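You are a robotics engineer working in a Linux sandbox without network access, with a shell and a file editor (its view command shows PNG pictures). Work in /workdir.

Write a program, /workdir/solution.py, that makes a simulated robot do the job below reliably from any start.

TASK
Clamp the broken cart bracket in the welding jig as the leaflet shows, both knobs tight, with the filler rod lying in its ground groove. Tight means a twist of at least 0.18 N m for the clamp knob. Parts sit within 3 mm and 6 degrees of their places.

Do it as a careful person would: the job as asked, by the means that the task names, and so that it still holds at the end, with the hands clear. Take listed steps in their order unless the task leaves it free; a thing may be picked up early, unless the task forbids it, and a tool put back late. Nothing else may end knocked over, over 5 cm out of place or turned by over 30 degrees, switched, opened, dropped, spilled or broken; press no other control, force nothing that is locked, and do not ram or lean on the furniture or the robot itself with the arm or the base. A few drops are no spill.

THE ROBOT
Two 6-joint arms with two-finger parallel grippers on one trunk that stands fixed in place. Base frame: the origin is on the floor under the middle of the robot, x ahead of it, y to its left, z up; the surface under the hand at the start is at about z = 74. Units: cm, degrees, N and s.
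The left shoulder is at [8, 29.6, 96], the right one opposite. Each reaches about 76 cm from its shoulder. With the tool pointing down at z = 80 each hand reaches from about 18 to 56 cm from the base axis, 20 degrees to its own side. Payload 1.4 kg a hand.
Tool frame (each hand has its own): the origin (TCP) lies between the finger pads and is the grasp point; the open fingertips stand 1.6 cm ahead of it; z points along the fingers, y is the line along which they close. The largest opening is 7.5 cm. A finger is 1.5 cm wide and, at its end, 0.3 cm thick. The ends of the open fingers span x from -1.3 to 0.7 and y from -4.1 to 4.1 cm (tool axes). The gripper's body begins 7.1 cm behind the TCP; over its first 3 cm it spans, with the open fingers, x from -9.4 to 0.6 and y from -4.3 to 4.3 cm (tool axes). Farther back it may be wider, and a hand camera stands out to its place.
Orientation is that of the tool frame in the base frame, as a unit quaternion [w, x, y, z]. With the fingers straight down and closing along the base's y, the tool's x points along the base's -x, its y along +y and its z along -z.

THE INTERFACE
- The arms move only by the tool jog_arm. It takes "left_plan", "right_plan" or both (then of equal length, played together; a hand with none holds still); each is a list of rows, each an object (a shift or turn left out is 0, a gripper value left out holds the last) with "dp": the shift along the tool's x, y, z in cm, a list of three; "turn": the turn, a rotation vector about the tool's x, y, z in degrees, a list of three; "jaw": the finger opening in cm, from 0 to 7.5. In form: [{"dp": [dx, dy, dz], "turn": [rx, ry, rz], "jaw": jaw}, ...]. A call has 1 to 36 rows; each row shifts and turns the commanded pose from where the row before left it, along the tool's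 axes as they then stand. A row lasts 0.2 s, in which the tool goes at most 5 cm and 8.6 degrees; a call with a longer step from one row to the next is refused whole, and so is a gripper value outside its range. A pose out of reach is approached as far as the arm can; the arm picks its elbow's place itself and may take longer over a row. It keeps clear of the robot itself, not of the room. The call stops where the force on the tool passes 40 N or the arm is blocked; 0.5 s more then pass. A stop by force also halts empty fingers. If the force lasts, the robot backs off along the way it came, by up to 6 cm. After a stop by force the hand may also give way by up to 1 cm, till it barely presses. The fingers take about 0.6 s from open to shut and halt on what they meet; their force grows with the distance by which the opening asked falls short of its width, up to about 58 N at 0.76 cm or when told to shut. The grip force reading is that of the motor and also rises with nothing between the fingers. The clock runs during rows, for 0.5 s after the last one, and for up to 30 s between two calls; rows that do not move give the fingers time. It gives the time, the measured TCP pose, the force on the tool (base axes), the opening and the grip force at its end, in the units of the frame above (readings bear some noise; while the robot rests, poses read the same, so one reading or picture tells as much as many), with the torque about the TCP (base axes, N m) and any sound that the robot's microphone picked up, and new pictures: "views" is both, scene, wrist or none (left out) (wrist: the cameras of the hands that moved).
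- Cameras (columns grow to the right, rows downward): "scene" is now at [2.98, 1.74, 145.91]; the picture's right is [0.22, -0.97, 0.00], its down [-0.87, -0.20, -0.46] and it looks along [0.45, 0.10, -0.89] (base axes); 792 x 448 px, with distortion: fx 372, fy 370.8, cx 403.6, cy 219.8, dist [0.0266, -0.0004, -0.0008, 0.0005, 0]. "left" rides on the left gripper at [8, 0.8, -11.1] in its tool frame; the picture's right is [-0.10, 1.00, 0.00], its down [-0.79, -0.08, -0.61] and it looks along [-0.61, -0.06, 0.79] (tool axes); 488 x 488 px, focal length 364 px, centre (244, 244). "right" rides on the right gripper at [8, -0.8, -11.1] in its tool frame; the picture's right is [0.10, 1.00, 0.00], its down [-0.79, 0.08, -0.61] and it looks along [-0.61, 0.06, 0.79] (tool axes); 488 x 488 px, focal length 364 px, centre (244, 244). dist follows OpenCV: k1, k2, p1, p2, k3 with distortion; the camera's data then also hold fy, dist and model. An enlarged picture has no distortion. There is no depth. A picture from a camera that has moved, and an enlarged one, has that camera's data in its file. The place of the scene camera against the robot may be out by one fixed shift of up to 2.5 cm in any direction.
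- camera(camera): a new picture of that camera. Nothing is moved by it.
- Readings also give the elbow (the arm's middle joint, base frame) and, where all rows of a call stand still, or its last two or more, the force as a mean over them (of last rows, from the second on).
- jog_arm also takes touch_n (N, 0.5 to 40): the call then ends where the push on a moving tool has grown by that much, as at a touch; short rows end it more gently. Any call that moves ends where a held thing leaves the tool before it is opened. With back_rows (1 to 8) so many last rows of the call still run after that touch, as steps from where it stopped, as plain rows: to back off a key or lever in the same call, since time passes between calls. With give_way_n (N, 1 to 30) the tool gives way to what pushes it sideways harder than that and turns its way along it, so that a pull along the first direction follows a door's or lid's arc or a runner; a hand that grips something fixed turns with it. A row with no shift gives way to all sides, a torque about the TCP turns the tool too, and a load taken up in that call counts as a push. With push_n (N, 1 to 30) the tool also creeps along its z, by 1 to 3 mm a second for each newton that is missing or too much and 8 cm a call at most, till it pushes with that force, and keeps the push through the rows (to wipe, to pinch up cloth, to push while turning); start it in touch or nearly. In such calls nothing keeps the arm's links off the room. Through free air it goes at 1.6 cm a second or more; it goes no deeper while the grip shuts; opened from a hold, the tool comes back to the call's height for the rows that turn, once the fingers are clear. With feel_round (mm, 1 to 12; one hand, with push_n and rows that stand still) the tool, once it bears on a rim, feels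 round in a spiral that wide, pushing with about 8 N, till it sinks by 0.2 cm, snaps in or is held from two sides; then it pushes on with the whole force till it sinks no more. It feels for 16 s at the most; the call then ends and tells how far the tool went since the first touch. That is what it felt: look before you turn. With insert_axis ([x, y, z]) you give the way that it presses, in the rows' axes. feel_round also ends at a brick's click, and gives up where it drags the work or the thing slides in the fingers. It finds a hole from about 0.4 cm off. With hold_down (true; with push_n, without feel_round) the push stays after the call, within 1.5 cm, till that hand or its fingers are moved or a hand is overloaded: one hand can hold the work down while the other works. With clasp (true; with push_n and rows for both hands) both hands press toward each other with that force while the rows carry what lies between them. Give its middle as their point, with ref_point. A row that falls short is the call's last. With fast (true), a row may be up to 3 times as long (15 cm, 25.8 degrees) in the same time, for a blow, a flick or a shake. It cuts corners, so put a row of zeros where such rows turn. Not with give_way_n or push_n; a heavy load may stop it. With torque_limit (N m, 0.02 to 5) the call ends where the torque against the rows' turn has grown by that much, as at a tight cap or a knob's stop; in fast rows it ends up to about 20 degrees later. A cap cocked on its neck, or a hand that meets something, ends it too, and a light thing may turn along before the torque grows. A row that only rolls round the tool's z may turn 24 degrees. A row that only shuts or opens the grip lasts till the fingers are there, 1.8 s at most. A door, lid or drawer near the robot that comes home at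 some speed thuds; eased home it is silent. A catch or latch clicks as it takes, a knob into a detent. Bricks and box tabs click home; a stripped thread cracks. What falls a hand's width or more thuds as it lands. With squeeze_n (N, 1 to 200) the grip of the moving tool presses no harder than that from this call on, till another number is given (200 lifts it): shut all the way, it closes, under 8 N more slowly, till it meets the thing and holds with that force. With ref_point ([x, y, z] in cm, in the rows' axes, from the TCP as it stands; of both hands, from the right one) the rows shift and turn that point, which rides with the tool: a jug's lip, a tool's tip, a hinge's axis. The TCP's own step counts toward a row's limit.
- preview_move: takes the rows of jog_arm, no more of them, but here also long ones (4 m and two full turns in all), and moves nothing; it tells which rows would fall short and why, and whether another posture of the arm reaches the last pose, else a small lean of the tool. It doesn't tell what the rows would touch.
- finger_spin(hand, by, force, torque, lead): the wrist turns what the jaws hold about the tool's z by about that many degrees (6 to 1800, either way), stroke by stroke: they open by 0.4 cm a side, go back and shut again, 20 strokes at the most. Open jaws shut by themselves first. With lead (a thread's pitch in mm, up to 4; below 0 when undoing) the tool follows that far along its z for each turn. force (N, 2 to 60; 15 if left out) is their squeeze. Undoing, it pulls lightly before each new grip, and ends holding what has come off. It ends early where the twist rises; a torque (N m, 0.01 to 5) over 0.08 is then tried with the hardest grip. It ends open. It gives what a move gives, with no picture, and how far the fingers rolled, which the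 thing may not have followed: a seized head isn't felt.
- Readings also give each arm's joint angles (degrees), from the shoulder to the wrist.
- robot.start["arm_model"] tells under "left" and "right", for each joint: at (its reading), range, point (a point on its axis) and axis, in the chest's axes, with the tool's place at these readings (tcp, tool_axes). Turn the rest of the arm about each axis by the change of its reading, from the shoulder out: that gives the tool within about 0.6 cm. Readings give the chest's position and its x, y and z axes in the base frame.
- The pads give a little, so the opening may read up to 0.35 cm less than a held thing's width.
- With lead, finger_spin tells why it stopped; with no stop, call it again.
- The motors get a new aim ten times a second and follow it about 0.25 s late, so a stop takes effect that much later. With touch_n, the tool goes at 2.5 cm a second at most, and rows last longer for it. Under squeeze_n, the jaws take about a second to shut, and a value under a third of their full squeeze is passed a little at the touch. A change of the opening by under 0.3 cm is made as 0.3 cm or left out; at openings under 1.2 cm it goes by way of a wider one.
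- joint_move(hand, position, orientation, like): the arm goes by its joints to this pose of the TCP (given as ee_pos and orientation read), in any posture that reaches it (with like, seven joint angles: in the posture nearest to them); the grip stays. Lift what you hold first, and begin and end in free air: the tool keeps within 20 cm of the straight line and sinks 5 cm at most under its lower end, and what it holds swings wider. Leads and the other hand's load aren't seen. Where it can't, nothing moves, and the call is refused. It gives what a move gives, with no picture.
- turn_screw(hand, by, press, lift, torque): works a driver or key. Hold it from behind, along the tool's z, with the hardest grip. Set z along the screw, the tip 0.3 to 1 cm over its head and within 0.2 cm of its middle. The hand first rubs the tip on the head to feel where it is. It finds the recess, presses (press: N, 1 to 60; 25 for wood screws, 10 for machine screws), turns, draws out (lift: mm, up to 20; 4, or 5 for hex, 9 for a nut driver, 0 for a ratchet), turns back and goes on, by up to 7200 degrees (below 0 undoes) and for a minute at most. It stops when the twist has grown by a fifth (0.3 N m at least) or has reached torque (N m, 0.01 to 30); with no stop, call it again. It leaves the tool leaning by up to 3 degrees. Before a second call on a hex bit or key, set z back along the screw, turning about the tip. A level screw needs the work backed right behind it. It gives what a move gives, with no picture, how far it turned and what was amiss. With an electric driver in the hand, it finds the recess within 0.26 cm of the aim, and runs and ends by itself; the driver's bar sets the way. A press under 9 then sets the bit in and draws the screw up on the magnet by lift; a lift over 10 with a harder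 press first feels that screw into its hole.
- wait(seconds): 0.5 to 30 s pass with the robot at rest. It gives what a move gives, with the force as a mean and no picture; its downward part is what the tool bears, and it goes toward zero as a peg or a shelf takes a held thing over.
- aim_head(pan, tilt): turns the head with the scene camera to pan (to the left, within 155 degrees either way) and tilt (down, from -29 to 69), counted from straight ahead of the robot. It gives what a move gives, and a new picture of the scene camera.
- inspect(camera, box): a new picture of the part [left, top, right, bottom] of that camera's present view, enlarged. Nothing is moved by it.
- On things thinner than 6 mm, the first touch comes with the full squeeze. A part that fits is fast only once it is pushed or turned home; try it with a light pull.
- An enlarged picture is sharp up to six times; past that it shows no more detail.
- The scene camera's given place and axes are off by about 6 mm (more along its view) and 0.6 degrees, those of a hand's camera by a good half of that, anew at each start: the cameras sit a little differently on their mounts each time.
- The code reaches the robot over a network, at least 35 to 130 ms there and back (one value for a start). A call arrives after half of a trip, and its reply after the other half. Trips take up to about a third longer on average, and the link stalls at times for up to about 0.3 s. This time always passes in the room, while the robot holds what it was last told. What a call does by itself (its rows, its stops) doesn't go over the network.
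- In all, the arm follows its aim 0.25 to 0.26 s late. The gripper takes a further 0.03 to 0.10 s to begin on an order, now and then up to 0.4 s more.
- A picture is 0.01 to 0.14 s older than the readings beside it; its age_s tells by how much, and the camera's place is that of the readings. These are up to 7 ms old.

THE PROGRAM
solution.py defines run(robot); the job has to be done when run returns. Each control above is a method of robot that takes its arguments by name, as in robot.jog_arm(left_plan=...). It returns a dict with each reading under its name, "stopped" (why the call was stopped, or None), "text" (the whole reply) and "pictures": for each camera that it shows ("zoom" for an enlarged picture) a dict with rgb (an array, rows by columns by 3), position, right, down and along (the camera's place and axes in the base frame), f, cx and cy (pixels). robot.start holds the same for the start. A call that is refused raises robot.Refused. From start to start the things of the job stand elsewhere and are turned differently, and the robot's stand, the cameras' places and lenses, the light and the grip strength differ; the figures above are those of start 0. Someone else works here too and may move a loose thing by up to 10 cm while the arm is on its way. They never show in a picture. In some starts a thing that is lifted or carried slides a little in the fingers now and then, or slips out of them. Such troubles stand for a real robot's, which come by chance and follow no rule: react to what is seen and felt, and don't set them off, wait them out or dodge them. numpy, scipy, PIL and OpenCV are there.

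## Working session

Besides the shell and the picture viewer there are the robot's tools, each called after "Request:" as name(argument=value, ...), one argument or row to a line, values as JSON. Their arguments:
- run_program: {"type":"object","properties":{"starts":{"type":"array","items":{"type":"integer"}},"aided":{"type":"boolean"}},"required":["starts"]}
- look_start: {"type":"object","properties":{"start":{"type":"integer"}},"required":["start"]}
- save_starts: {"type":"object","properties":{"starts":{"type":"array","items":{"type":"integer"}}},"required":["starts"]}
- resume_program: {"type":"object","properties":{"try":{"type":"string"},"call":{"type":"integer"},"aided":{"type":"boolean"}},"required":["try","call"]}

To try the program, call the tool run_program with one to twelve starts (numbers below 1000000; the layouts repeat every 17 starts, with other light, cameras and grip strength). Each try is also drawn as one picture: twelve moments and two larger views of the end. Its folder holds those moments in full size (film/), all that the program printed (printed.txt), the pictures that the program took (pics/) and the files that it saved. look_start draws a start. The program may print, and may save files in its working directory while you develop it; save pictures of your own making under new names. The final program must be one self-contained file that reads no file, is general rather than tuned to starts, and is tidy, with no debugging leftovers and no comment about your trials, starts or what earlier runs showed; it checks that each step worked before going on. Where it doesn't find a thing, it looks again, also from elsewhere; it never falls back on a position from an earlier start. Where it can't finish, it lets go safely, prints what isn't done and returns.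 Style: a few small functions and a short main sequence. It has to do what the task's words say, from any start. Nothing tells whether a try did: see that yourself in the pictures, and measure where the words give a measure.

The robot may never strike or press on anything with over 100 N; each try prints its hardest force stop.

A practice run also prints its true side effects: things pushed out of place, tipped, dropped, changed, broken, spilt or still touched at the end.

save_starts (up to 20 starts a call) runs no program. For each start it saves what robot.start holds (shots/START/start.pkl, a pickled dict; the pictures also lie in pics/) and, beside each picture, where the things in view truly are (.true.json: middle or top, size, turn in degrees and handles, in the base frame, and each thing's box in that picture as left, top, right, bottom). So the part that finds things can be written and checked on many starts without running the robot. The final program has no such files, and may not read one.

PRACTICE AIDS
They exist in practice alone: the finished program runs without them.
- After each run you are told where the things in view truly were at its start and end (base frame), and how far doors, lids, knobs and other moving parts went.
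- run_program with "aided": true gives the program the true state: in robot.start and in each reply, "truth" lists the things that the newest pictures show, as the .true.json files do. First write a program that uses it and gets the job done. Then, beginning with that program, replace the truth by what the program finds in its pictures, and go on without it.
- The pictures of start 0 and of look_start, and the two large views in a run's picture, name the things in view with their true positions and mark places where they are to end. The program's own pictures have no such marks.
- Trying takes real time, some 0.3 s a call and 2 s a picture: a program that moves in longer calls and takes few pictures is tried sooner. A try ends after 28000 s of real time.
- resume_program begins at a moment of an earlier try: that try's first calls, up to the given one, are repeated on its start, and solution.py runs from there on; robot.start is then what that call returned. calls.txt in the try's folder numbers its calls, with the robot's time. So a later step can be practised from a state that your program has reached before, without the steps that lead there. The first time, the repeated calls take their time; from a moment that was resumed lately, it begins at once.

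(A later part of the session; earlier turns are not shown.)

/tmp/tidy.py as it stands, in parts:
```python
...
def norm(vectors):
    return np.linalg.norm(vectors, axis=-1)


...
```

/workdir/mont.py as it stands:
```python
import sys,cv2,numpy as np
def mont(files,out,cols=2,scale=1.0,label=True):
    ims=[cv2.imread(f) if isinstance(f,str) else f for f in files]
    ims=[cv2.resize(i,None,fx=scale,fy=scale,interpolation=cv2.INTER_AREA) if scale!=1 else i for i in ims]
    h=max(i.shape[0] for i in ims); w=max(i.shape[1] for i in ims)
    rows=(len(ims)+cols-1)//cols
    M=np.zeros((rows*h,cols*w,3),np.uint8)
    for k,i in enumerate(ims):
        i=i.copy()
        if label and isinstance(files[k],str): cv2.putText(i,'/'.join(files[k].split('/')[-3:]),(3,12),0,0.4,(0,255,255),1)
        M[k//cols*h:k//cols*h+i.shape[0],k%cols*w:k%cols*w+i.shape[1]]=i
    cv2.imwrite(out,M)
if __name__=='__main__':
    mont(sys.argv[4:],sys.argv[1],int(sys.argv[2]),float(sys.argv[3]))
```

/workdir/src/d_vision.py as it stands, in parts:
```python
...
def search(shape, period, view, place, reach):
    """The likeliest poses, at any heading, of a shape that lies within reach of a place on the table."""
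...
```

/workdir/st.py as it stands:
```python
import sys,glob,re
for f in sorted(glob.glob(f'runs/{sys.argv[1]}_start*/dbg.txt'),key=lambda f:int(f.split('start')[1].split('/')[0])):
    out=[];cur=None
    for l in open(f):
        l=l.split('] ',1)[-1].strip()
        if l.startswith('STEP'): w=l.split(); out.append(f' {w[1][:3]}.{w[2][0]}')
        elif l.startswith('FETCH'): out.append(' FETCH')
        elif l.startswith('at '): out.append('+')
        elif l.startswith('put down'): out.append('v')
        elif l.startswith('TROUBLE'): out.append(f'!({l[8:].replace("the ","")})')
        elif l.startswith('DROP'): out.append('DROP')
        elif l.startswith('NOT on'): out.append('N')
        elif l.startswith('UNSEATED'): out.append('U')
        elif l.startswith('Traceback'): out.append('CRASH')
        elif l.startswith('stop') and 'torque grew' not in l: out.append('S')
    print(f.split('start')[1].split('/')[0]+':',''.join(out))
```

```bash
cd /workdir; python3 st.py 037; for s in 200 217 234 251; do echo $s; grep "STEP knob right" -A8 runs/037_start$s/dbg.txt | grep -v "travel\|^--" | cut -c1-200 | head -24; done; grep "SEATED square" runs/037_*/dbg.txt
```

```text
187:  blo.l+ pin.l+ pin.l+ hee.r+!(heel is not seen in hand)v hee.l+ rou.l+ squ.rv squ.r+ str.lv str.l+ str.r+ kno.r+ kno.r+ rod.r+
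189:  blo.r+ pin.l+ pin.l+ hee.r+ rou.r+ squ.r+ str.lv str.r+ str.l++ kno.r+ kno.r+ rod.r+
196:  blo.l+ pin.r+ pin.l+ hee.r+ rou.l+ squ.r+ str.l+ str.lv str.r+ kno.r+ kno.r+ rod.r+
197:  blo.r!(block is not where it was) blo.r+ pin.lv pin.r+ pin.l+ hee.rv hee.r+ rou.l+ squ.r+ str.l+ str.lSDROP!(a part slipped out of fingers) str.l+++!(strap does not go in)v str.l+ kno.r+ kno.r+ rod.r+
200:  blo.l+ pin.lv pin.r+ pin.lv pin.l+ hee.rv hee.l+ rou.l+ squ.r+ str.l+ str.lv str.r+ kno.l+ kno.r!(fingers missed knob)!(knob is out of reach)!(knob is out of reach)!(knob is out of reach)!(knob is out of reach)
217:  blo.l+ pin.l+++!(pin does not go in)v pin.r+ pin.l+ hee.rv hee.l+ rou.l+ squ.r+ str.l+++ str.lv str.r+ kno.l+ kno.r!(fingers missed knob)!(knob is out of reach)!(knob is out of reach)!(knob is out of reach)!(knob is out of reach)
234:  blo.l+ pin.lv pin.r+ pin.lv pin.l+ hee.rv hee.l+ rou.l+ squ.r+ str.l+ str.lv str.r+ kno.l+ kno.r!(fingers missed knob)!(knob is out of reach)!(knob is out of reach)!(knob is out of reach)!(knob is out of reach)
251:  blo.l!(block is not where it was) blo.l+ pin.l+++!(pin does not go in)v pin.r++ pin.l+ hee.rv hee.l+ rou.l+ squ.r+ str.l+ str.lv str.r+ kno.l+ kno.r!(fingers missed knob)!(knob is out of reach)!(knob is out of reach)!(knob is out of reach)!(knob is out of reach)
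200
[667 1402s] STEP knob right 11.03 [ 75.88 -22.58  76.69   1.47  58.     0.  ] [38.45  3.82 76.69 18.   58.    0.  ] twist 0.00 [-0.92 -0.43  2.69] 5.21
[671 1411s]    locate knob 0.45 [-0.35  0.72  2.8   0.52  0.09 -0.05] d106
[673 1415s]    locate knob 0.49 [-0.47  1.5   0.85  0.57 -0.22  0.09] d107
[676 1421s]    gripped 0.00 3.41 3.41 [ 0.1  -0.78  0.02 -1.07 -0.15  0.95] [-0.8 -0.7  0.6]
[677 1422s] TROUBLE the fingers missed the knob
[686 1440s]    found knob 0.65 (array([ 79.3 , -21.82]), 8)
217
[679 1379s] STEP knob right 11.28 [ 74.94 -20.95  76.69   2.74  58.     0.  ] [38.95  9.07 76.69 18.   58.    0.  ] twist 0.00 [-0.92 -0.43  2.69] 5.21
[683 1387s]    locate knob 0.50 [-0.07  0.67  1.31  0.21  0.   -0.48] d110
[685 1390s]    locate knob 0.47 [-0.24  1.6   0.78  0.4  -0.11 -0.03] d111
[688 1394s]    gripped 0.00 3.41 3.41 [ 0.1   0.01 -0.17 -0.49 -0.01  0.93] [1.2 0.5 0.1]
[689 1395s] TROUBLE the fingers missed the knob
[698 1406s]    found knob 0.55 None
234
[641 1352s] STEP knob right 10.85 [ 75.85 -21.52  76.69   0.88  58.     0.  ] [39.75 17.74 76.69 90.   58.    0.  ] twist 0.00 [ 0.12 -1.01  2.69] 5.21
[645 1360s]    locate knob 0.46 [-0.36  0.64  2.27  0.61  0.03 -0.09] d106
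[647 1363s]    locate knob 0.49 [-0.34  1.78  1.15  0.41 -0.26  0.1 ] d107
[650 1368s]    gripped 0.00 3.41 3.41 [ 0.04  0.07 -0.12 -0.64 -0.01  1.02] [-2.2  0.   0.1]
[651 1368s] TROUBLE the fingers missed the knob
[660 1382s]    found knob 0.64 (array([ 81.01, -23.53]), 12)
251
[678 1364s] STEP knob right 11.24 [ 73.81 -22.58  76.69   3.17  58.     0.  ] [ 47.92 -19.76  76.69 -24.    58.     0.  ] twist 0.00 [-0.7   0.75  2.69] 5.21
[682 1372s]    locate knob 0.52 [-0.42  0.67  1.01  0.42 -0.01 -0.28] d109
[684 1375s]    locate knob 0.42 [-0.25  1.13  0.71  0.47  0.14 -0.08] d110
[687 1380s]    gripped 0.00 3.41 3.41 [-0.31  0.39 -0.22 -0.56  0.09  0.79] [ 2.   0.  -1.3]
[688 1380s] TROUBLE the fingers missed the knob
[697 1391s]    found knob 0.66 (array([ 83.  , -20.16]), 31)
runs/037_start187/dbg.txt:[363 756s] SEATED square 0.56 [ 0.28  0.03  0.82  0.1  -0.02  0.07] d066 d067 d068
runs/037_start189/dbg.txt:[318 641s] SEATED square 0.59 [ 0.33 -0.06  0.24  0.07 -0.06  0.09] d056 d057 d058
runs/037_start196/dbg.txt:[327 666s] SEATED square 0.67 [ 0.17  1.64 -0.04  0.06 -0.07  0.1 ] d059 d060 d061
runs/037_start197/dbg.txt:[385 816s] SEATED square 0.57 [ 0.53 -0.71  0.64  0.08  0.08  0.05] d069 d070 d071
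runs/037_start200/dbg.txt:[412 830s] SEATED square 0.61 [ 0.37 -0.62 -0.01  0.04  0.12  0.09] d071 d072 d073
runs/037_start217/dbg.txt:[396 773s] SEATED square 0.60 [ 0.18 -1.14 -0.32  0.02  0.09  0.08] d071 d072 d073
runs/037_start234/dbg.txt:[409 823s] SEATED square 0.51 [ 0.18 -0.9  -4.67 -0.02  0.12  0.11] d071 d072 d073
runs/037_start251/dbg.txt:[434 812s] SEATED square 0.61 [ 0.21 -0.72 -0.28 -0.    0.12  0.1 ] d074 d075 d076
```

```bash
cd /workdir; grep "STEP square" -A32 runs/037_start234/dbg.txt | cut -c1-200 | head -34; python3 mont.py v/m.png 3 0.7 runs/037_start234/d071.jpg runs/037_start234/d072.jpg runs/037_start234/d073.jpg
cat > t46.py <<'E'
import glob,re,numpy as np
V=lambda s:np.array(s.split(),float)
rows=[];seat={}
for f in sorted(glob.glob('runs/03*_start*/dbg.txt')):
    L=open(f).read().split('\n')
    for i,l in enumerate(L):
        if ' STEP' in l: st=l
        if ' gripped' in l:
            w=l.split('gripped')[1].split(); off=V(re.findall(r'\[([^\]]*)\]',l)[1]); kind=st.split('STEP')[1].split()[0]
            s=V(re.findall(r'\[([^\]]*)\]',st)[1])
            if np.linalg.norm(off[3:])>0.4 or 'missed' in L[i+1]: print(f[5:-8],kind,s.round(0),off[3:],w[:2],'MISS'*('missed' in L[i+1]))
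        m=re.search(r'SEATED (\w+) ([\d.]+) \[([^\]]*)\]',l)
        if m: seat.setdefault(m.group(1),[]).append(np.r_[float(m.group(2)),V(m.group(3))])
np.set_printoptions(precision=2,suppress=True,linewidth=200)
for k,v in seat.items():
    v=np.array(v); print(k,len(v),'score',np.sort(v[:,0])[:4],'yaw',np.sort(abs(v[:,3]))[-6:],'xy',np.sort(np.linalg.norm(v[:,4:6],axis=1))[-5:],'z',np.sort(v[:,6])[-3:])
E
python3 t46.py
```

```text
[379 769s] STEP square right 2.58 [ 45.6  -21.45  76.11  14.49 -10.     0.  ] [ 54.17  -4.88  78.48 -90.35 -10.     0.  ] twist 0.00 [ 0.   -0.76  2.14] 6.62
[379 770s]    travel right [ 45.6  -21.45  80.71  14.49 -10.     0.  ] hits 0 3 cruise 85.87
[382 775s]    locate square 0.70 [-0.12 -1.08 -0.31 -0.27  0.21 -0.08] d067
[384 777s]    locate square 0.70 [ 0.06 -0.16 -0.11  0.04 -0.16  0.07] d068
[386 781s]    gripped 4.77 4.82 4.82 [ 0.09  0.17 -0.22  0.09 -0.02  0.07] [-0.9  1.   2.5]
[387 784s]    travel right [ 54.17  -4.98  84.49 -90.35  -9.83   0.  ] hits 0 3 cruise 85.43
[391 796s]    measure 0.71 slid [ 0.17  2.28 -1.65  0.08  0.   -0.18] hand [-0.22  0.37 -0.03  0.27 -0.1  -0.05] d069 d070
[391 796s]       miss [-1.4  -0.16 -2.41 -0.03  0.17 -2.28] 0.35
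[393 799s]       miss [-0.01 -0.3   0.    0.03 -0.02 -0.16] 0.03
[394 801s]       sink 1.26 [ 0.01  0.01 -0.08  0.06  0.01 -1.32] [-0.2 -0.5 -1.2] [0.   0.   0.04]
[395 802s]       at [ 0.28 -0.27 -0.04 -0.05  0.11 -0.75]
[396 803s]       sink 0.56 [ 0.42 -0.54 -0.36  0.07  0.13 -0.53] [ 0.9 -0.6  0.3] [ 0.01 -0.02  0.02]
[397 805s]       sink 0.56 [ 0.    0.17 -0.15 -0.   -0.09 -0.26] [-0.7 -0.2  2.1] [ 0.02  0.01 -0.02]
[398 806s]       sink 0.56 [ 0.48  0.32  0.04 -0.06  0.06 -0.41] [-1.4 -1.8  4.6] [0.13 0.02 0.02]
[399 809s]       sink 0.56 [ 0.24  0.08  0.01 -0.05  0.01 -0.22] [-0.9 -3.4  8.4] [0.27 0.04 0.06]
[400 811s]       sink -0.62 [-0.08 -0.08 -0.01  0.04  0.01  0.15] [ 1.4 -1.4  2.2] [0.25 0.03 0.05]
[401 811s]       down [ 1.47 -0.38 -0.61 -0.01  0.24  1.44]
[403 814s]    travel right [ 22. -32. 107.  25.  36.  -0.] hits 0 3 cruise 107.00
[409 823s] SEATED square 0.51 [ 0.18 -0.9  -4.67 -0.02  0.12  0.11] d071 d072 d073
[417 839s] STEP strap left 0.29 [38.66 22.44 75.9  30.63 30.    0.  ] [56.78  7.2  80.32 -0.35 30.    0.  ] twist 0.00 [-0.68  0.    1.9 ] 3.96
[417 839s]    travel left [38.66 22.44 79.7  30.63 30.    0.  ] hits 0 3 cruise 85.89
[420 844s]    locate strap 0.72 [-0.    0.43  0.46 -0.19 -0.18  0.15] d074
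[422 846s]    locate strap 0.75 [-0.13  0.11 -0.01  0.01 -0.03 -0.03] d075
[424 848s]    gripped 2.07 2.16 2.16 [-0.03  0.05 -0.23  0.06 -0.01 -0.  ] [-1.7  0.7  4.3]
[425 850s]    travel left [56.83  7.2  84.66 -0.35 30.05 -0.  ] hits 0 3 cruise 85.17
[429 858s]    measure 0.73 slid [ 0.58 -0.21 -0.75 -0.01  0.    0.09] hand [-0.06 -0.86  0.72  0.09 -0.17 -0.11] d076 d077
[429 858s]       miss [ 1.17  1.4  -1.32 -0.08  0.11 -2.25] 0.18
[431 861s]       miss [-0.15 -0.    0.32  0.02 -0.02  0.08] 0.04
[432 862s]       sink 1.02 [ 0.01  0.22 -0.    0.07 -0.07 -0.96] [-2.9  2.3 -1.4] [-0.03 -0.04  0.  ]
[433 863s]       at [ 0.13  0.02 -0.46  0.04 -0.03 -0.68]
[434 864s]       sink 0.41 [ 0.11 -0.    0.03 -0.01  0.05 -0.33] [-0.4  0.5 -1.1] [ 0.05 -0.02  0.03]
[435 866s]       sink 0.41 [-0.    0.    0.    0.    0.03 -0.36] [-0.3  0.1 -1.2] [ 0.04  0.   -0.01]
[436 867s]       sink 0.41 [ 0.   -0.   -0.   -0.02 -0.05 -0.4 ] [-0.5  1.2  2.3] [-0.04 -0.07  0.04]
030_start16 round [30.  8. 76. -5.  0.  0.] [-0.2   0.05  0.35] ['4.52', '4.50'] 
030_start16 rod [ 38. -19.  77. -30.  20.   0.] [-0.11 -0.06  0.04] ['0.00', '0.50'] MISS
030_start16 rod [ 38. -19.  77. -30.  35.   0.] [ 0.09 -0.03 -0.09] ['0.00', '0.50'] MISS
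030_start16 rod [ 38. -19.  77. -30.  40.   0.] [-0.04 -0.07 -0.1 ] ['0.00', '0.50'] MISS
030_start16 rod [ 38. -19.  77. -30.  20.   0.] [-0.01 -0.   -0.14] ['0.00', '0.50'] MISS
030_start6 pin [  50.   11.   78. -131.  -30.   -0.] [-0.36  0.04  0.22] ['1.04', '1.20'] 
031_start15 rod [ 29. -18.  77.  16.  -0.   0.] [-1.07  0.21  0.21] ['0.38', '0.50'] 
031_start5 knob [ 32.   1.  76. -99.  50.  -0.] [-0.12  0.   -0.04] ['0.00', '3.41'] MISS
031_start5 knob [ 30.  -6.  76. 120. -39.   8.] [-2.59 -0.72  1.73] ['4.07', '3.50'] MISS
032_start115 rod [52.  2. 80.  0. 30.  0.] [ 0.09 -0.01  0.13] ['0.00', '0.50'] MISS
032_start115 rod [51.  2. 80.  0. 40.  0.] [0.13 0.14 0.11] ['0.00', '0.50'] MISS
032_start115 rod [51.  2. 80.  0. 40.  0.] [ 0.14 -0.05  0.12] ['0.00', '0.50'] MISS
032_start115 rod [51.  2. 80.  0. 30.  0.] [ 0.08 -0.    0.19] ['0.00', '0.50'] MISS
033_start118 round [31. 10. 76. -5.  0.  0.] [-0.66 -0.16  0.31] ['4.64', '4.50'] 
033_start121 rod [48. -3. 80. -0. 25.  0.] [ 0.03 -0.03  0.14] ['0.00', '0.50'] MISS
033_start132 knob [ 76. -22.  77.   2.  58.   0.] [ 0.74 -0.21  0.8 ] ['0.00', '3.41'] MISS
033_start132 knob [ 76. -22.  77.   1.  58.   0.] [ 1.43 -0.2   0.78] ['3.28', '3.41'] 
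033_start149 knob [ 75. -23.  77.   3.  58.   0.] [-0.29 -0.05  0.38] ['3.23', '3.41'] 
035_start114 rod [42. -2. 80.  0. 20.  0.] [0.05 0.02 0.13] ['0.00', '0.50'] MISS
035_start118 round [31. 10. 76. -5.  0.  0.] [-0.61 -0.14  0.33] ['4.64', '4.50'] 
035_start122 rod [43. -7. 80.  1. 20.  0.] [ 0.02 -0.01  0.27] ['0.00', '0.50'] MISS
035_start122 rod [43. -7. 80.  1. 20.  0.] [ 0.16 -0.01  0.24] ['0.00', '0.50'] MISS
035_start122 rod [43. -7. 80.  1. 30.  0.] [0.19 0.06 0.12] ['0.00', '0.50'] MISS
035_start122 rod [43. -7. 80.  1. 30.  0.] [ 0.17 -0.    0.15] ['0.00', '0.50'] MISS
035_start131 rod [44. -2. 80. -1. 20.  0.] [0.03 0.01 0.2 ] ['0.00', '0.50'] MISS
035_start149 knob [ 75. -23.  77.   2.  58.   0.] [-0.33 -0.12  0.6 ] ['3.27', '3.41'] 
035_start166 knob [ 76. -20.  77.   1.  58.   0.] [-0.87 -0.04  0.58] ['3.27', '3.41'] 
035_start183 knob [ 73. -23.  77.   2.  58.   0.] [-0.02 -0.06  0.57] ['3.24', '3.41'] 
036_start132 knob [ 76. -22.  77.   2.  58.   0.] [0.65 0.03 0.68] ['0.00', '3.41'] MISS
037_start200 knob [ 76. -23.  77.   1.  58.   0.] [-1.07 -0.15  0.95] ['0.00', '3.41'] MISS
037_start217 knob [ 75. -21.  77.   3.  58.   0.] [-0.49 -0.01  0.93] ['0.00', '3.41'] MISS
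037_start234 knob [ 76. -22.  77.   1.  58.   0.] [-0.64 -0.01  1.02] ['0.00', '3.41'] MISS
037_start251 knob [ 74. -23.  77.   3.  58.   0.] [-0.56  0.09  0.79] ['0.00', '3.41'] MISS
block 64 score [0.87 0.88 0.88 0.88] yaw [0.69 0.7  0.79 0.83 0.83 0.97] xy [0.07 0.08 0.08 0.08 0.08] z [0.1 0.1 0.1]
pin 124 score [0.74 0.75 0.75 0.76] yaw [0.67 0.74 0.8  0.81 0.81 0.85] xy [0.08 0.08 0.08 0.08 0.09] z [0.13 0.13 0.13]
heel 62 score [0.55 0.55 0.57 0.58] yaw [1.01 1.1  1.26 2.17 2.23 2.34] xy [0.14 0.14 0.14 0.16 0.21] z [-0.01 -0.01 -0.  ]
round 61 score [0.61 0.61 0.62 0.62] yaw [0.87 0.94 1.07 1.13 1.27 1.72] xy [0.13 0.13 0.13 0.13 0.14] z [0.16 0.16 0.17]
square 61 score [0.51 0.52 0.53 0.56] yaw [0.66 0.67 0.7  0.73 0.82 4.67] xy [0.14 0.14 0.15 0.15 0.15] z [0.1  0.11 0.11]
strap 119 score [0.68 0.7  0.7  0.71] yaw [0.74 0.8  0.8  1.03 1.17 1.26] xy [0.1  0.1  0.11 0.14 0.17] z [0.05 0.07 0.07]
rod 65 score [0.61 0.62 0.63 0.63] yaw [0.36 0.39 0.39 0.39 0.52 0.67] xy [0.56 0.58 0.67 0.75 0.8 ] z [0.14 0.15 0.16]
```

View /workdir/v/m.png

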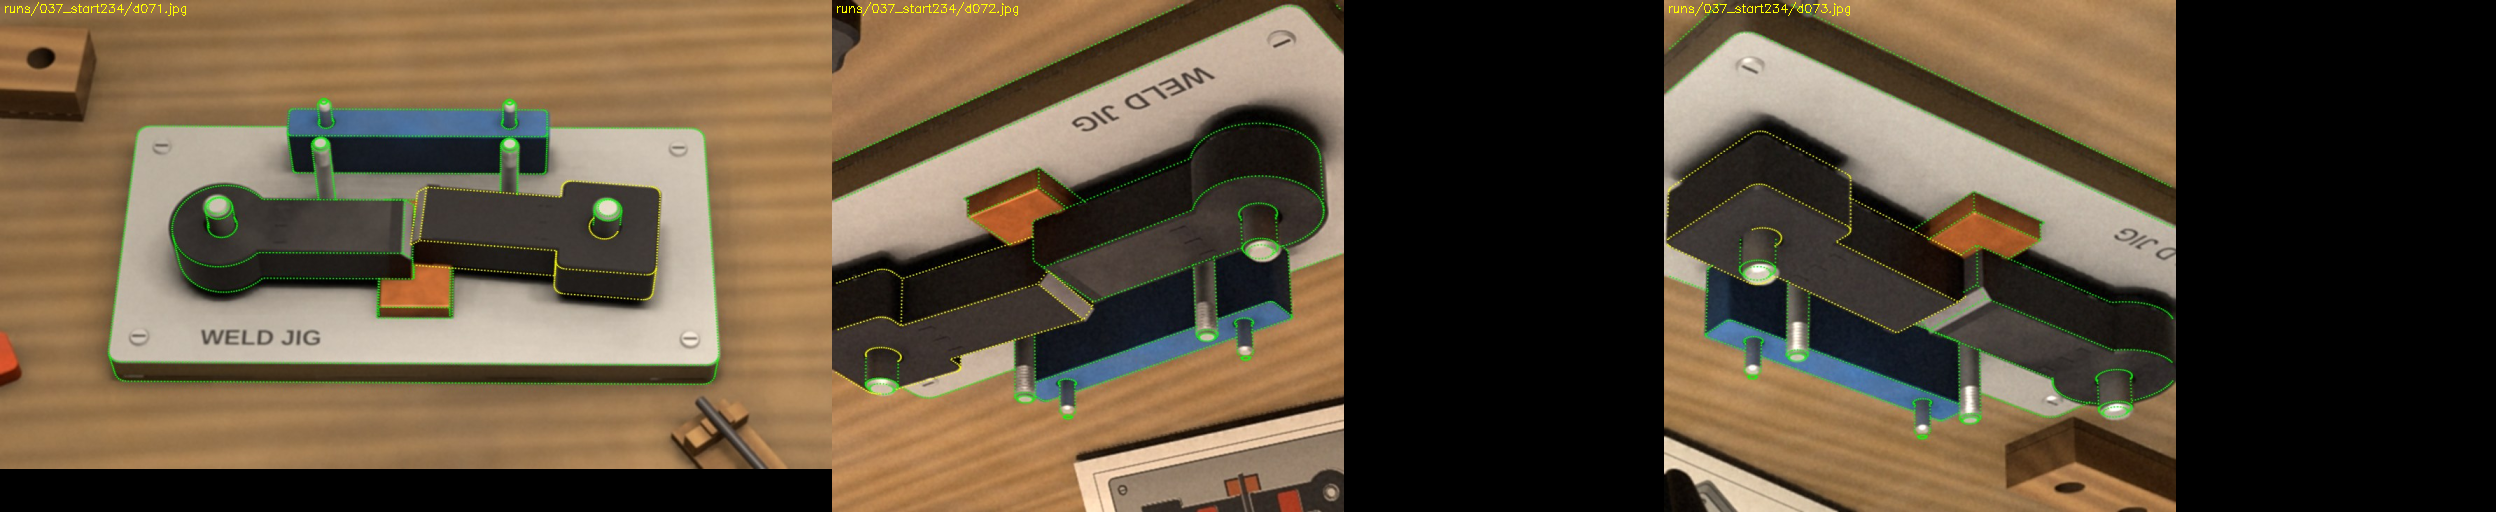

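```bash
cd /workdir && ls && wc -l src/*
```

```text
build.py
dbg.py
dev.py
e1.py
ed.py
final.py
mont.py
old
pics
res.py
runs
shots
solution.py
src
st.py
st2.py
start0
t1.py
t10.py
t11.py
t12.py
t13.py
t14.py
t15.py
t16.py
t17.py
t18.py
t19.py
t2.py
t20.py
t21.py
t22.py
t23.py
t24.py
t25.py
t26.py
t27.py
t28.py
t29.py
t3.py
t30.py
t31.py
t32.py
t33.py
t34.py
t35.py
t36.py
t37.py
t38.py
t39.py
t4.py
t40.py
t41.py
t42.py
t43.py
t44.py
t45.py
t46.py
t5.py
t6.py
t7.py
t8.py
t9.py
v
x1.py
x10.py
x2.py
x3.py
x4.py
x5.py
x6.py
x7.py
x8.py
x9.py
  110 src/a_math.py
   97 src/b_shapes.py
  139 src/c_parts.py
  173 src/d_vision.py
   99 src/e_survey.py
  187 src/f_arm.py
  154 src/g_bench.py
  250 src/h_plan.py
  207 src/i_handle.py
   62 src/j_knob.py
   91 src/k_hunt.py
  168 src/l_main.py
 1737 total
```

```bash
cd /workdir && cat src/a_math* src/b_shapes* src/c_parts*
```

```text
"""Sets up the broken cart bracket in the welding jig, in the order that the leaflet shows.

Lengths are in cm and angles in degrees. A pose is a 4 x 4 matrix; a motion is six numbers, a
rotation vector and a shift. Everything is measured by fitting edge models of the parts to pictures.
"""
import collections
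import functools
import itertools

import cv2
import numpy as np
from scipy import ndimage
from scipy.spatial import ConvexHull
from scipy.spatial.transform import Rotation

TABLE = 74.0
SIDE = {"left": 1.0, "right": -1.0}
X, Y, UP = np.eye(3)
DOWN = np.diag([-1.0, 1.0, -1.0])


class Trouble(Exception):
    """A step that did not work."""


# ---------------------------------------------------------------- poses

def rot(vector):
    return cv2.Rodrigues(np.radians(np.asarray(vector, float)))[0]


def rotvec(R):
    return Rotation.from_matrix(R).as_rotvec(degrees=True)


def pose(place=(0, 0, 0), R=None):
    T = np.eye(4)
    T[:3, 3] = place
    if R is not None:
        T[:3, :3] = R
    return T


def flat(x=0.0, y=0.0, z=0.0, yaw=0.0):
    return pose((x, y, z), rot(yaw * UP))


def inv(T):
    return pose(-T[:3, :3].T @ T[:3, 3], T[:3, :3].T)


def apply(T, points):
    return points @ T[:3, :3].T + T[:3, 3]


def about(place, vector):
    """A turn about an axis through a place; also for many at once."""
    R = Rotation.from_rotvec(vector, degrees=True).as_matrix()
    T = np.zeros((*R.shape[:-2], 4, 4)) + np.eye(4)
    T[..., :3, :3], T[..., :3, 3] = R, place - (R @ place[..., None])[..., 0]
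    return T


def moved(T, motion):
    return pose(T[:3, 3] + motion[3:], rot(motion[:3]) @ T[:3, :3])


def motion_between(A, B):
    return np.r_[rotvec(B[:3, :3] @ A[:3, :3].T), B[:3, 3] - A[:3, 3]]


def raised(T, height):
    return pose(height * UP) @ T


def heading(T):
    return bearing(T[:, 0])


def bearing(vector):
    return np.degrees(np.arctan2(vector[1], vector[0]))


def righting(direction):
    """The smallest turn that brings a direction upward."""
    return unit(np.cross(direction, UP) + 1e-7 * X) * np.degrees(np.arccos(np.clip(unit(direction)[2], -1, 1)))


def norm(vectors):
    return np.linalg.norm(vectors, axis=-1)


def unit(vectors):
    return vectors / np.maximum(norm(vectors), 1e-9)[..., None]


def spread(turn, shift):
    """The covariance of a motion with these standard deviations."""
    return np.diag(np.r_[np.ones(3) * turn, np.ones(3) * shift] ** 2)


def tool(place, yaw=0.0, tilt=0.0, lean=0.0):
    """A tool pose: pointing down, leant sideways, tilted away from its camera, then turned."""
    return pose(place, rot([0, 0, yaw]) @ rot([0, -tilt, 0]) @ rot([lean, 0, 0]) @ DOWN)


def tool_numbers(T):
    """The place, yaw, tilt and lean of a tool pose."""
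    angles = Rotation.from_matrix(T[:3, :3] @ DOWN).as_euler("ZYX", degrees=True)
    return np.r_[T[:3, 3], angles * [1, -1, 1]]
# ---------------------------------------------------------------- shapes

def circle(radius, x=0.0, y=0.0, angles=np.arange(0, 360, 15.0)):
    return np.c_[x + radius * np.cos(np.radians(angles)), y + radius * np.sin(np.radians(angles))]


def oblong(x0, x1, y0, y1, corner=0.0):
    middles = [(x1 - corner, y1 - corner), (x0 + corner, y1 - corner),
               (x0 + corner, y0 + corner), (x1 - corner, y0 + corner)]
    arc = np.linspace(0, 90, 5 if corner else 1)
    return np.vstack([circle(corner, x, y, arc + 90 * i) for i, (x, y) in enumerate(middles)])


def level(outline, z):
    return np.c_[outline, np.full(len(outline), z)]


class Shape:
    """Points along the edges of a thing, and the convex solids that it is made of.

    A row of `edges` holds a place, the edge's direction, the normals of its two faces, whether it
    is a sharp crease, and the length that it stands for. A solid is its corners and its planes.
    """

    def __init__(self, edges=np.zeros((0, 14)), solids=()):
        self.edges, self.solids = edges, list(solids)

    def __add__(self, other):
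        return Shape(np.vstack([self.edges, other.edges]), self.solids + other.solids)

    def at(self, T):
        edges = self.edges.copy()
        edges[:, :12] = (edges[:, :12].reshape(-1, 3) @ T[:3, :3].T).reshape(-1, 12)
        edges[:, :3] += T[:3, 3]
        back = inv(T)
        return Shape(edges, [(apply(T, corners), planes @ back) for corners, planes in self.solids])

    def corners(self):
        return np.vstack([corners for corners, _ in self.solids])

    def middle(self):
        return (self.corners().min(0) + self.corners().max(0)) / 2

    def hides(self, points, eye, margin):
        """Which points lie behind the shape, grown by the margin, as seen from the eye."""
        hidden = np.zeros(len(points), bool)
        sight = unit(points - eye)
        for corners, planes in self.solids:
            middle = corners.mean(0)
            miss = (middle - eye) @ (middle - eye) - (sight @ (middle - eye)) ** 2
            near = np.flatnonzero(~hidden & (miss < (norm(corners - middle).max() + 0.3) ** 2))
            outside = points[near] @ planes[:, :3].T + planes[:, 3] - margin
            rate = (eye - points[near]) @ planes[:, :3].T + 1e-9
            crossing = -outside / rate
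            hidden[near] = np.where(rate < 0, crossing, 0).max(1) < np.where(rate > 0, crossing, 1).min(1)
        return hidden


def edge(a, b, face, other_face, crease=True, spacing=0.15):
    length = norm(b - a)
    count = int(length / spacing) + 1
    places = a + np.outer((np.arange(count) + 0.5) / count, b - a)
    return np.c_[places, np.tile(np.r_[unit(b - a), face, other_face, crease, length / count], (count, 1))]


def skin(*rings, foot=True):
    """The edges of a surface through closed rings, from the lowest to the highest."""
    bands = [unit(np.cross(np.roll(a, -1, 0) - a, b - a)) for a, b in zip(rings, rings[1:])]
    count = len(rings[0])
    faces = [np.tile(-UP, (count, 1)), *bands, np.tile(UP, (count, 1))]
    rows = []
    for (k, ring), i in itertools.product(enumerate(rings), range(count)):
        face, above, beside = faces[k][i], faces[k + 1][i], faces[k][i - 1]
        if k or foot:
            rows.append(edge(ring[i], ring[(i + 1) % count], face, above, face @ above < 0.8))
        if k:
            rows.append(edge(rings[k - 1][i], ring[i], face, beside, face @ beside < 0.7))
    return Shape(np.vstack(rows))


def solid(*rings):
    corners = np.vstack(rings)
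    return Shape(solids=[(corners, np.unique(ConvexHull(corners).equations.round(4), axis=0))])


def convex(*rings, foot=True):
    return skin(*rings, foot=foot) + solid(*rings)


def prism(outline, bottom, top, foot=True):
    return convex(level(outline, bottom), level(outline, top), foot=foot)


def rim(outline, z):
    """The edge of a hole in a level face, which is the underside at height 0."""
    ring, face = level(outline, z), UP if z else -UP
    return Shape(np.vstack([edge(a, b, face, face) for a, b in zip(ring, np.roll(ring, -1, 0))]))
# ---------------------------------------------------------------- the jig and its parts

PLATE, BOSS = 1.65, 2.34                      # heights of the jig's plate and of its bosses
PIN_X, PIN_Y = -1.15, 8.6
STUD_X, DOWEL_X, POST_Y = 2.07, 4.7, 4.245
STUD_TOP, DOWEL_TOP = 6.23, 5.95


def post(radius, tip_radius, taper, x, y, bottom, top):
    return convex(level(circle(radius, x, y), bottom), level(circle(radius, x, y), top - taper),
                  level(circle(tip_radius, x, y), top), foot=False)


def jig_shape():
    shape = prism(oblong(-6.7, 6.7, -13.62, 13.62, 0.6), 0, PLATE) + rim(oblong(-4.3, 1.95, -1.7, 1.7), PLATE)
    for s in (1, -1):
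        shape += prism(circle(1.525, PIN_X, s * PIN_Y), PLATE, BOSS, foot=False)
        shape += rim(circle(0.66, PIN_X, s * PIN_Y), BOSS)
        shape += post(0.39, 0.3, 0.1, STUD_X, s * POST_Y, PLATE, STUD_TOP)
        shape += post(0.3, 0.15, 0.25, DOWEL_X, s * POST_Y, PLATE, DOWEL_TOP)
    return shape


def half_shape(head):
    """Half of the bracket: a head around the origin, and a bevelled shank along -y."""
    def rings(outline):
        return [level(np.vstack([outline, [-1.47, -length], [1.47, -length]]), z)
                for length, z in ((8.55, 0), (8.55, 1.585), (8.13, 2))]

    return (skin(*rings(head)) + rim(circle(0.66), 2) + solid(level(head, 0), level(head, 2))
            + solid(*rings([[1.47, 0], [-1.47, 0]])))


def knob_shape():
    angles = np.arange(0, 360, 9.0)
    star = circle(1, angles=angles) * (1.637 + 0.193 * np.cos(np.radians(5 * angles)))[:, None]
    shape = skin(level(star, 1.15), level(star, 2.07), level(0.872 * star, 2.3)) + prism(circle(0.88), 0, 1.15)
    for k in range(5):
        lobe = np.vstack([star[np.arange(8 * k - 4, 8 * k + 5)], [0, 0]])
        shape += solid(level(lobe, 1.15), level(lobe, 2.07), level(0.872 * lobe, 2.3))
    return shape


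def rest_shape():
    shape = prism(oblong(-3.4, 3.4, -1.5, 1.5), 0, 0.3)
    for x in (-2.22, 2.22):
        shape += prism(oblong(x - 0.4, x + 0.4, -1.5, 1.5), 0.3, 1.4, foot=False)
        for y in (-0.5, 0.5):
            shape += prism(oblong(x - 0.4, x + 0.4, y - 0.15, y + 0.15), 1.4, 1.7, foot=False)
    return shape


def finger_shape(s):
    rings = [level(oblong(-0.706 - 0.728 * (1.644 - z), front, *sorted([s * 0.03, s * (0.03 + thick)])), z)
             for z, front, thick in ((-5, 0.6, 2.35), (-1.127, 0.614, 0.714), (1.644, 0.554, 0.265))]
    shape = skin(*rings, foot=False) + solid(*rings[:2]) + solid(*rings[1:])
    shape.edges[:, 12] = 0
    return shape


SQUARE = oblong(-2.41, 2.41, -2.03, 2.42, 0.43)
SHAPES = {
    "jig": jig_shape(),
    "block": prism(oblong(-3, 3, -1.6, 1.6), 0, 2),
    "pin": convex(*[level(circle(r), z) for r, z in ((0.45, 0), (0.6, 0.15), (0.6, 5.25), (0.45, 5.4))]),
    "heel": prism(oblong(-0.79, 0.79, -6, 6, 0.2), 0, 2.8)
            + rim(circle(0.36, 0, POST_Y), 2.8) + rim(circle(0.36, 0, -POST_Y), 2.8),
    "round": half_shape(circle(2.25, angles=np.linspace(-49.2, 229.2, 32))),
    "square": half_shape(np.vstack([[1.47, -2.03], SQUARE[15:], SQUARE[:15], [-1.47, -2.03]])),
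    "strap": sum((rim(circle(0.47), z) + rim(circle(0.37, DOWEL_X - STUD_X), z) for z in (0, 1)),
                 prism(oblong(-4.24, 3.52, -1.08, 1.08, 0.385), 0, 1)),
    "knob": knob_shape(),
    "rod": prism(circle(0.25), -3.5, 3.5).at(pose((0, 0, 0.25), rot([0, 90, 0]))),
    "pin block": prism(oblong(-2, 2, -4.2, 4.2), 0, 2.3),
    "rod rest": rest_shape(),
}
PERIOD = {"block": 180, "pin": 15, "heel": 180, "knob": 72, "rod": 180, "pin block": 180, "rod rest": 180}
COLOUR = {"block": "copper", "heel": "blue", "strap": "red"}
HOLDERS = {"pin block": ("pin", [flat(0, 2.2, 0.5), flat(0, -2.2, 0.5)]), "rod rest": ("rod", [flat(z=1.4)])}
# Where the fingers take a part, the line along which they close, and a price. Dear grips only move it about.
DEAR = 2
SHANK_GRIPS = [((0, -5, 1.15), X, 1.3), ((0, -7.4, 1.15), X, 1.8), ((0, -2.5, 1), UP, DEAR)]
GRIPS = {
    "block": [((0, 0, 1.85), Y, 0), ((0, 0, 1.85), X, 1.5), ((0, 0, 1), X, DEAR),
              ((-1.5, 0, 1), Y, DEAR), ((-1.5, 0, 1), UP, DEAR)],
    "pin": [((0, 0, 3.95), axis, 0) for axis in level(circle(1)[:12], 0)]
           + [((0, 0, z), Y, DEAR + abs(z - 2.7) / 2) for z in (0.3, 1.2, 1.9, 2.7, 5.1)],
    "heel": [((0, y, 1.95), X, abs(y) / 3) for y in (0, -2, 2, -4.5, 4.5)] + [((0, y, 1.4), UP, DEAR) for y in (-4, 0, 4)],
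    "round": [((0, 0, 1.15), rot(yaw * UP) @ X, abs(yaw) / 30) for yaw in (0, -15, 15, -30, 30)] + SHANK_GRIPS,
    "square": [((0, -0.8, 1.15), X, 0), ((0, 1, 1.15), X, 0.7)] + SHANK_GRIPS,
    "strap": [((x, 0, 0.95), Y, abs(x) / 3) for x in (0, -1.8, 1.5, -3.2, 2.6)] + [((-2.5, 0, 0.5), UP, DEAR)],
    "knob": [((0, 0, 1.75), rot(yaw * UP) @ X, 0) for yaw in range(0, 180, 36)] + [((0, 0, 1.65), Y, DEAR)]
            + [(rot(yaw * UP) @ (0, short, 2.1), rot(yaw * UP) @ X, DEAR + 4 * short)
               for yaw in range(0, 360, 18) for short in (0, 0.35, 0.7)],
    "rod": [((x, 0, 0.25), Y, DEAR * (x != 0) + abs(x) / 5) for x in (0, -1.2, 1.2, -2.6, 2.6, -3.1, 3.1)],
}
# The directions in a part that may point upward when it has fallen over.
FALLEN = {"block": [Y, -X], "pin": [X], "heel": [X, Y], "strap": [Y, -X, X], "knob": [-UP, X, 0.874 * X + 0.486 * UP],
          "round": [-UP, Y, 0.1 * Y + X, 0.1 * Y - X], "square": [-UP, Y, 0.13 * Y + X, 0.13 * Y - X]}
# The leaflet's steps: a part, its pose in the jig, and the height at which it first meets the jig.
STEPS = [
    ("block", flat(-1.17, 0, 0.34), PLATE),
    ("pin", flat(PIN_X, -PIN_Y, 0.4), BOSS),
    ("pin", flat(PIN_X, PIN_Y, 0.4), BOSS),
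    ("heel", flat(DOWEL_X, 0, PLATE), DOWEL_TOP),
    ("round", flat(PIN_X, PIN_Y, BOSS), 5.8),
    ("square", flat(PIN_X, -PIN_Y, BOSS, 180), 5.8),
    ("strap", flat(STUD_X, POST_Y, 4.42), STUD_TOP),
    ("strap", flat(STUD_X, -POST_Y, 4.42), STUD_TOP),
    ("knob", flat(STUD_X, POST_Y, 5.45), STUD_TOP),
    ("knob", flat(STUD_X, -POST_Y, 5.45), STUD_TOP),
    ("rod", flat(PIN_X, 0, 4), 4.34),
]
# How far from its place the hand stops lowering a part.
RELEASE = {"block": (0, 0, 0.35), "knob": (0, 0, 0.65), "rod": (0.05, 0, 0.42)}
STROKE, PITCH = 72, 0.125    # a knob's turn from lobe to lobe, and its thread
FINGERS = {s: finger_shape(s) for s in (1, -1)}
PALM = (solid(level(oblong(-5.6, 0.6, -4.3, 4.3), -5), level(oblong(-9.4, 0.6, -4.3, 4.3), -7.1),
              level(oblong(-9.4, 0.6, -5, 5), -12))
        + solid(level(circle(3.6, -4.4), -12), level(circle(3.6, -4.4), -20)))
CAMERA_BOX = solid(*[level(oblong(x0, x1, -2.4, 2.4), z) for x0, x1, z in ((0.6, 9, -14.5), (0.6, 10.6, -12.7), (7, 9.1, -10.3))])


def fingers(opening):
    return FINGERS[1].at(pose((0, opening / 2, 0))) + FINGERS[-1].at(pose((0, -opening / 2, 0)))


def rests(kind, fallen=True):
    """The poses in which a thing lies on the ground around the origin: upright, or also fallen over."""
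    for up in [UP] + FALLEN.get(kind, []) * int(fallen):
        T = pose(R=rot(righting(up)))
        shape = SHAPES[kind].at(T)
        yield pose(-np.r_[shape.middle()[:2], shape.corners()[:, 2].min()]) @ T


def levelled(kind, T):
    """A thing's pose turned about its middle to the nearest way in which it can lie."""
    up = max((T[:3, :3] @ rest[2, :3] for rest in rests(kind)), key=lambda up: up[2])
    return about(apply(T, SHAPES[kind].middle()), righting(up)) @ T
```

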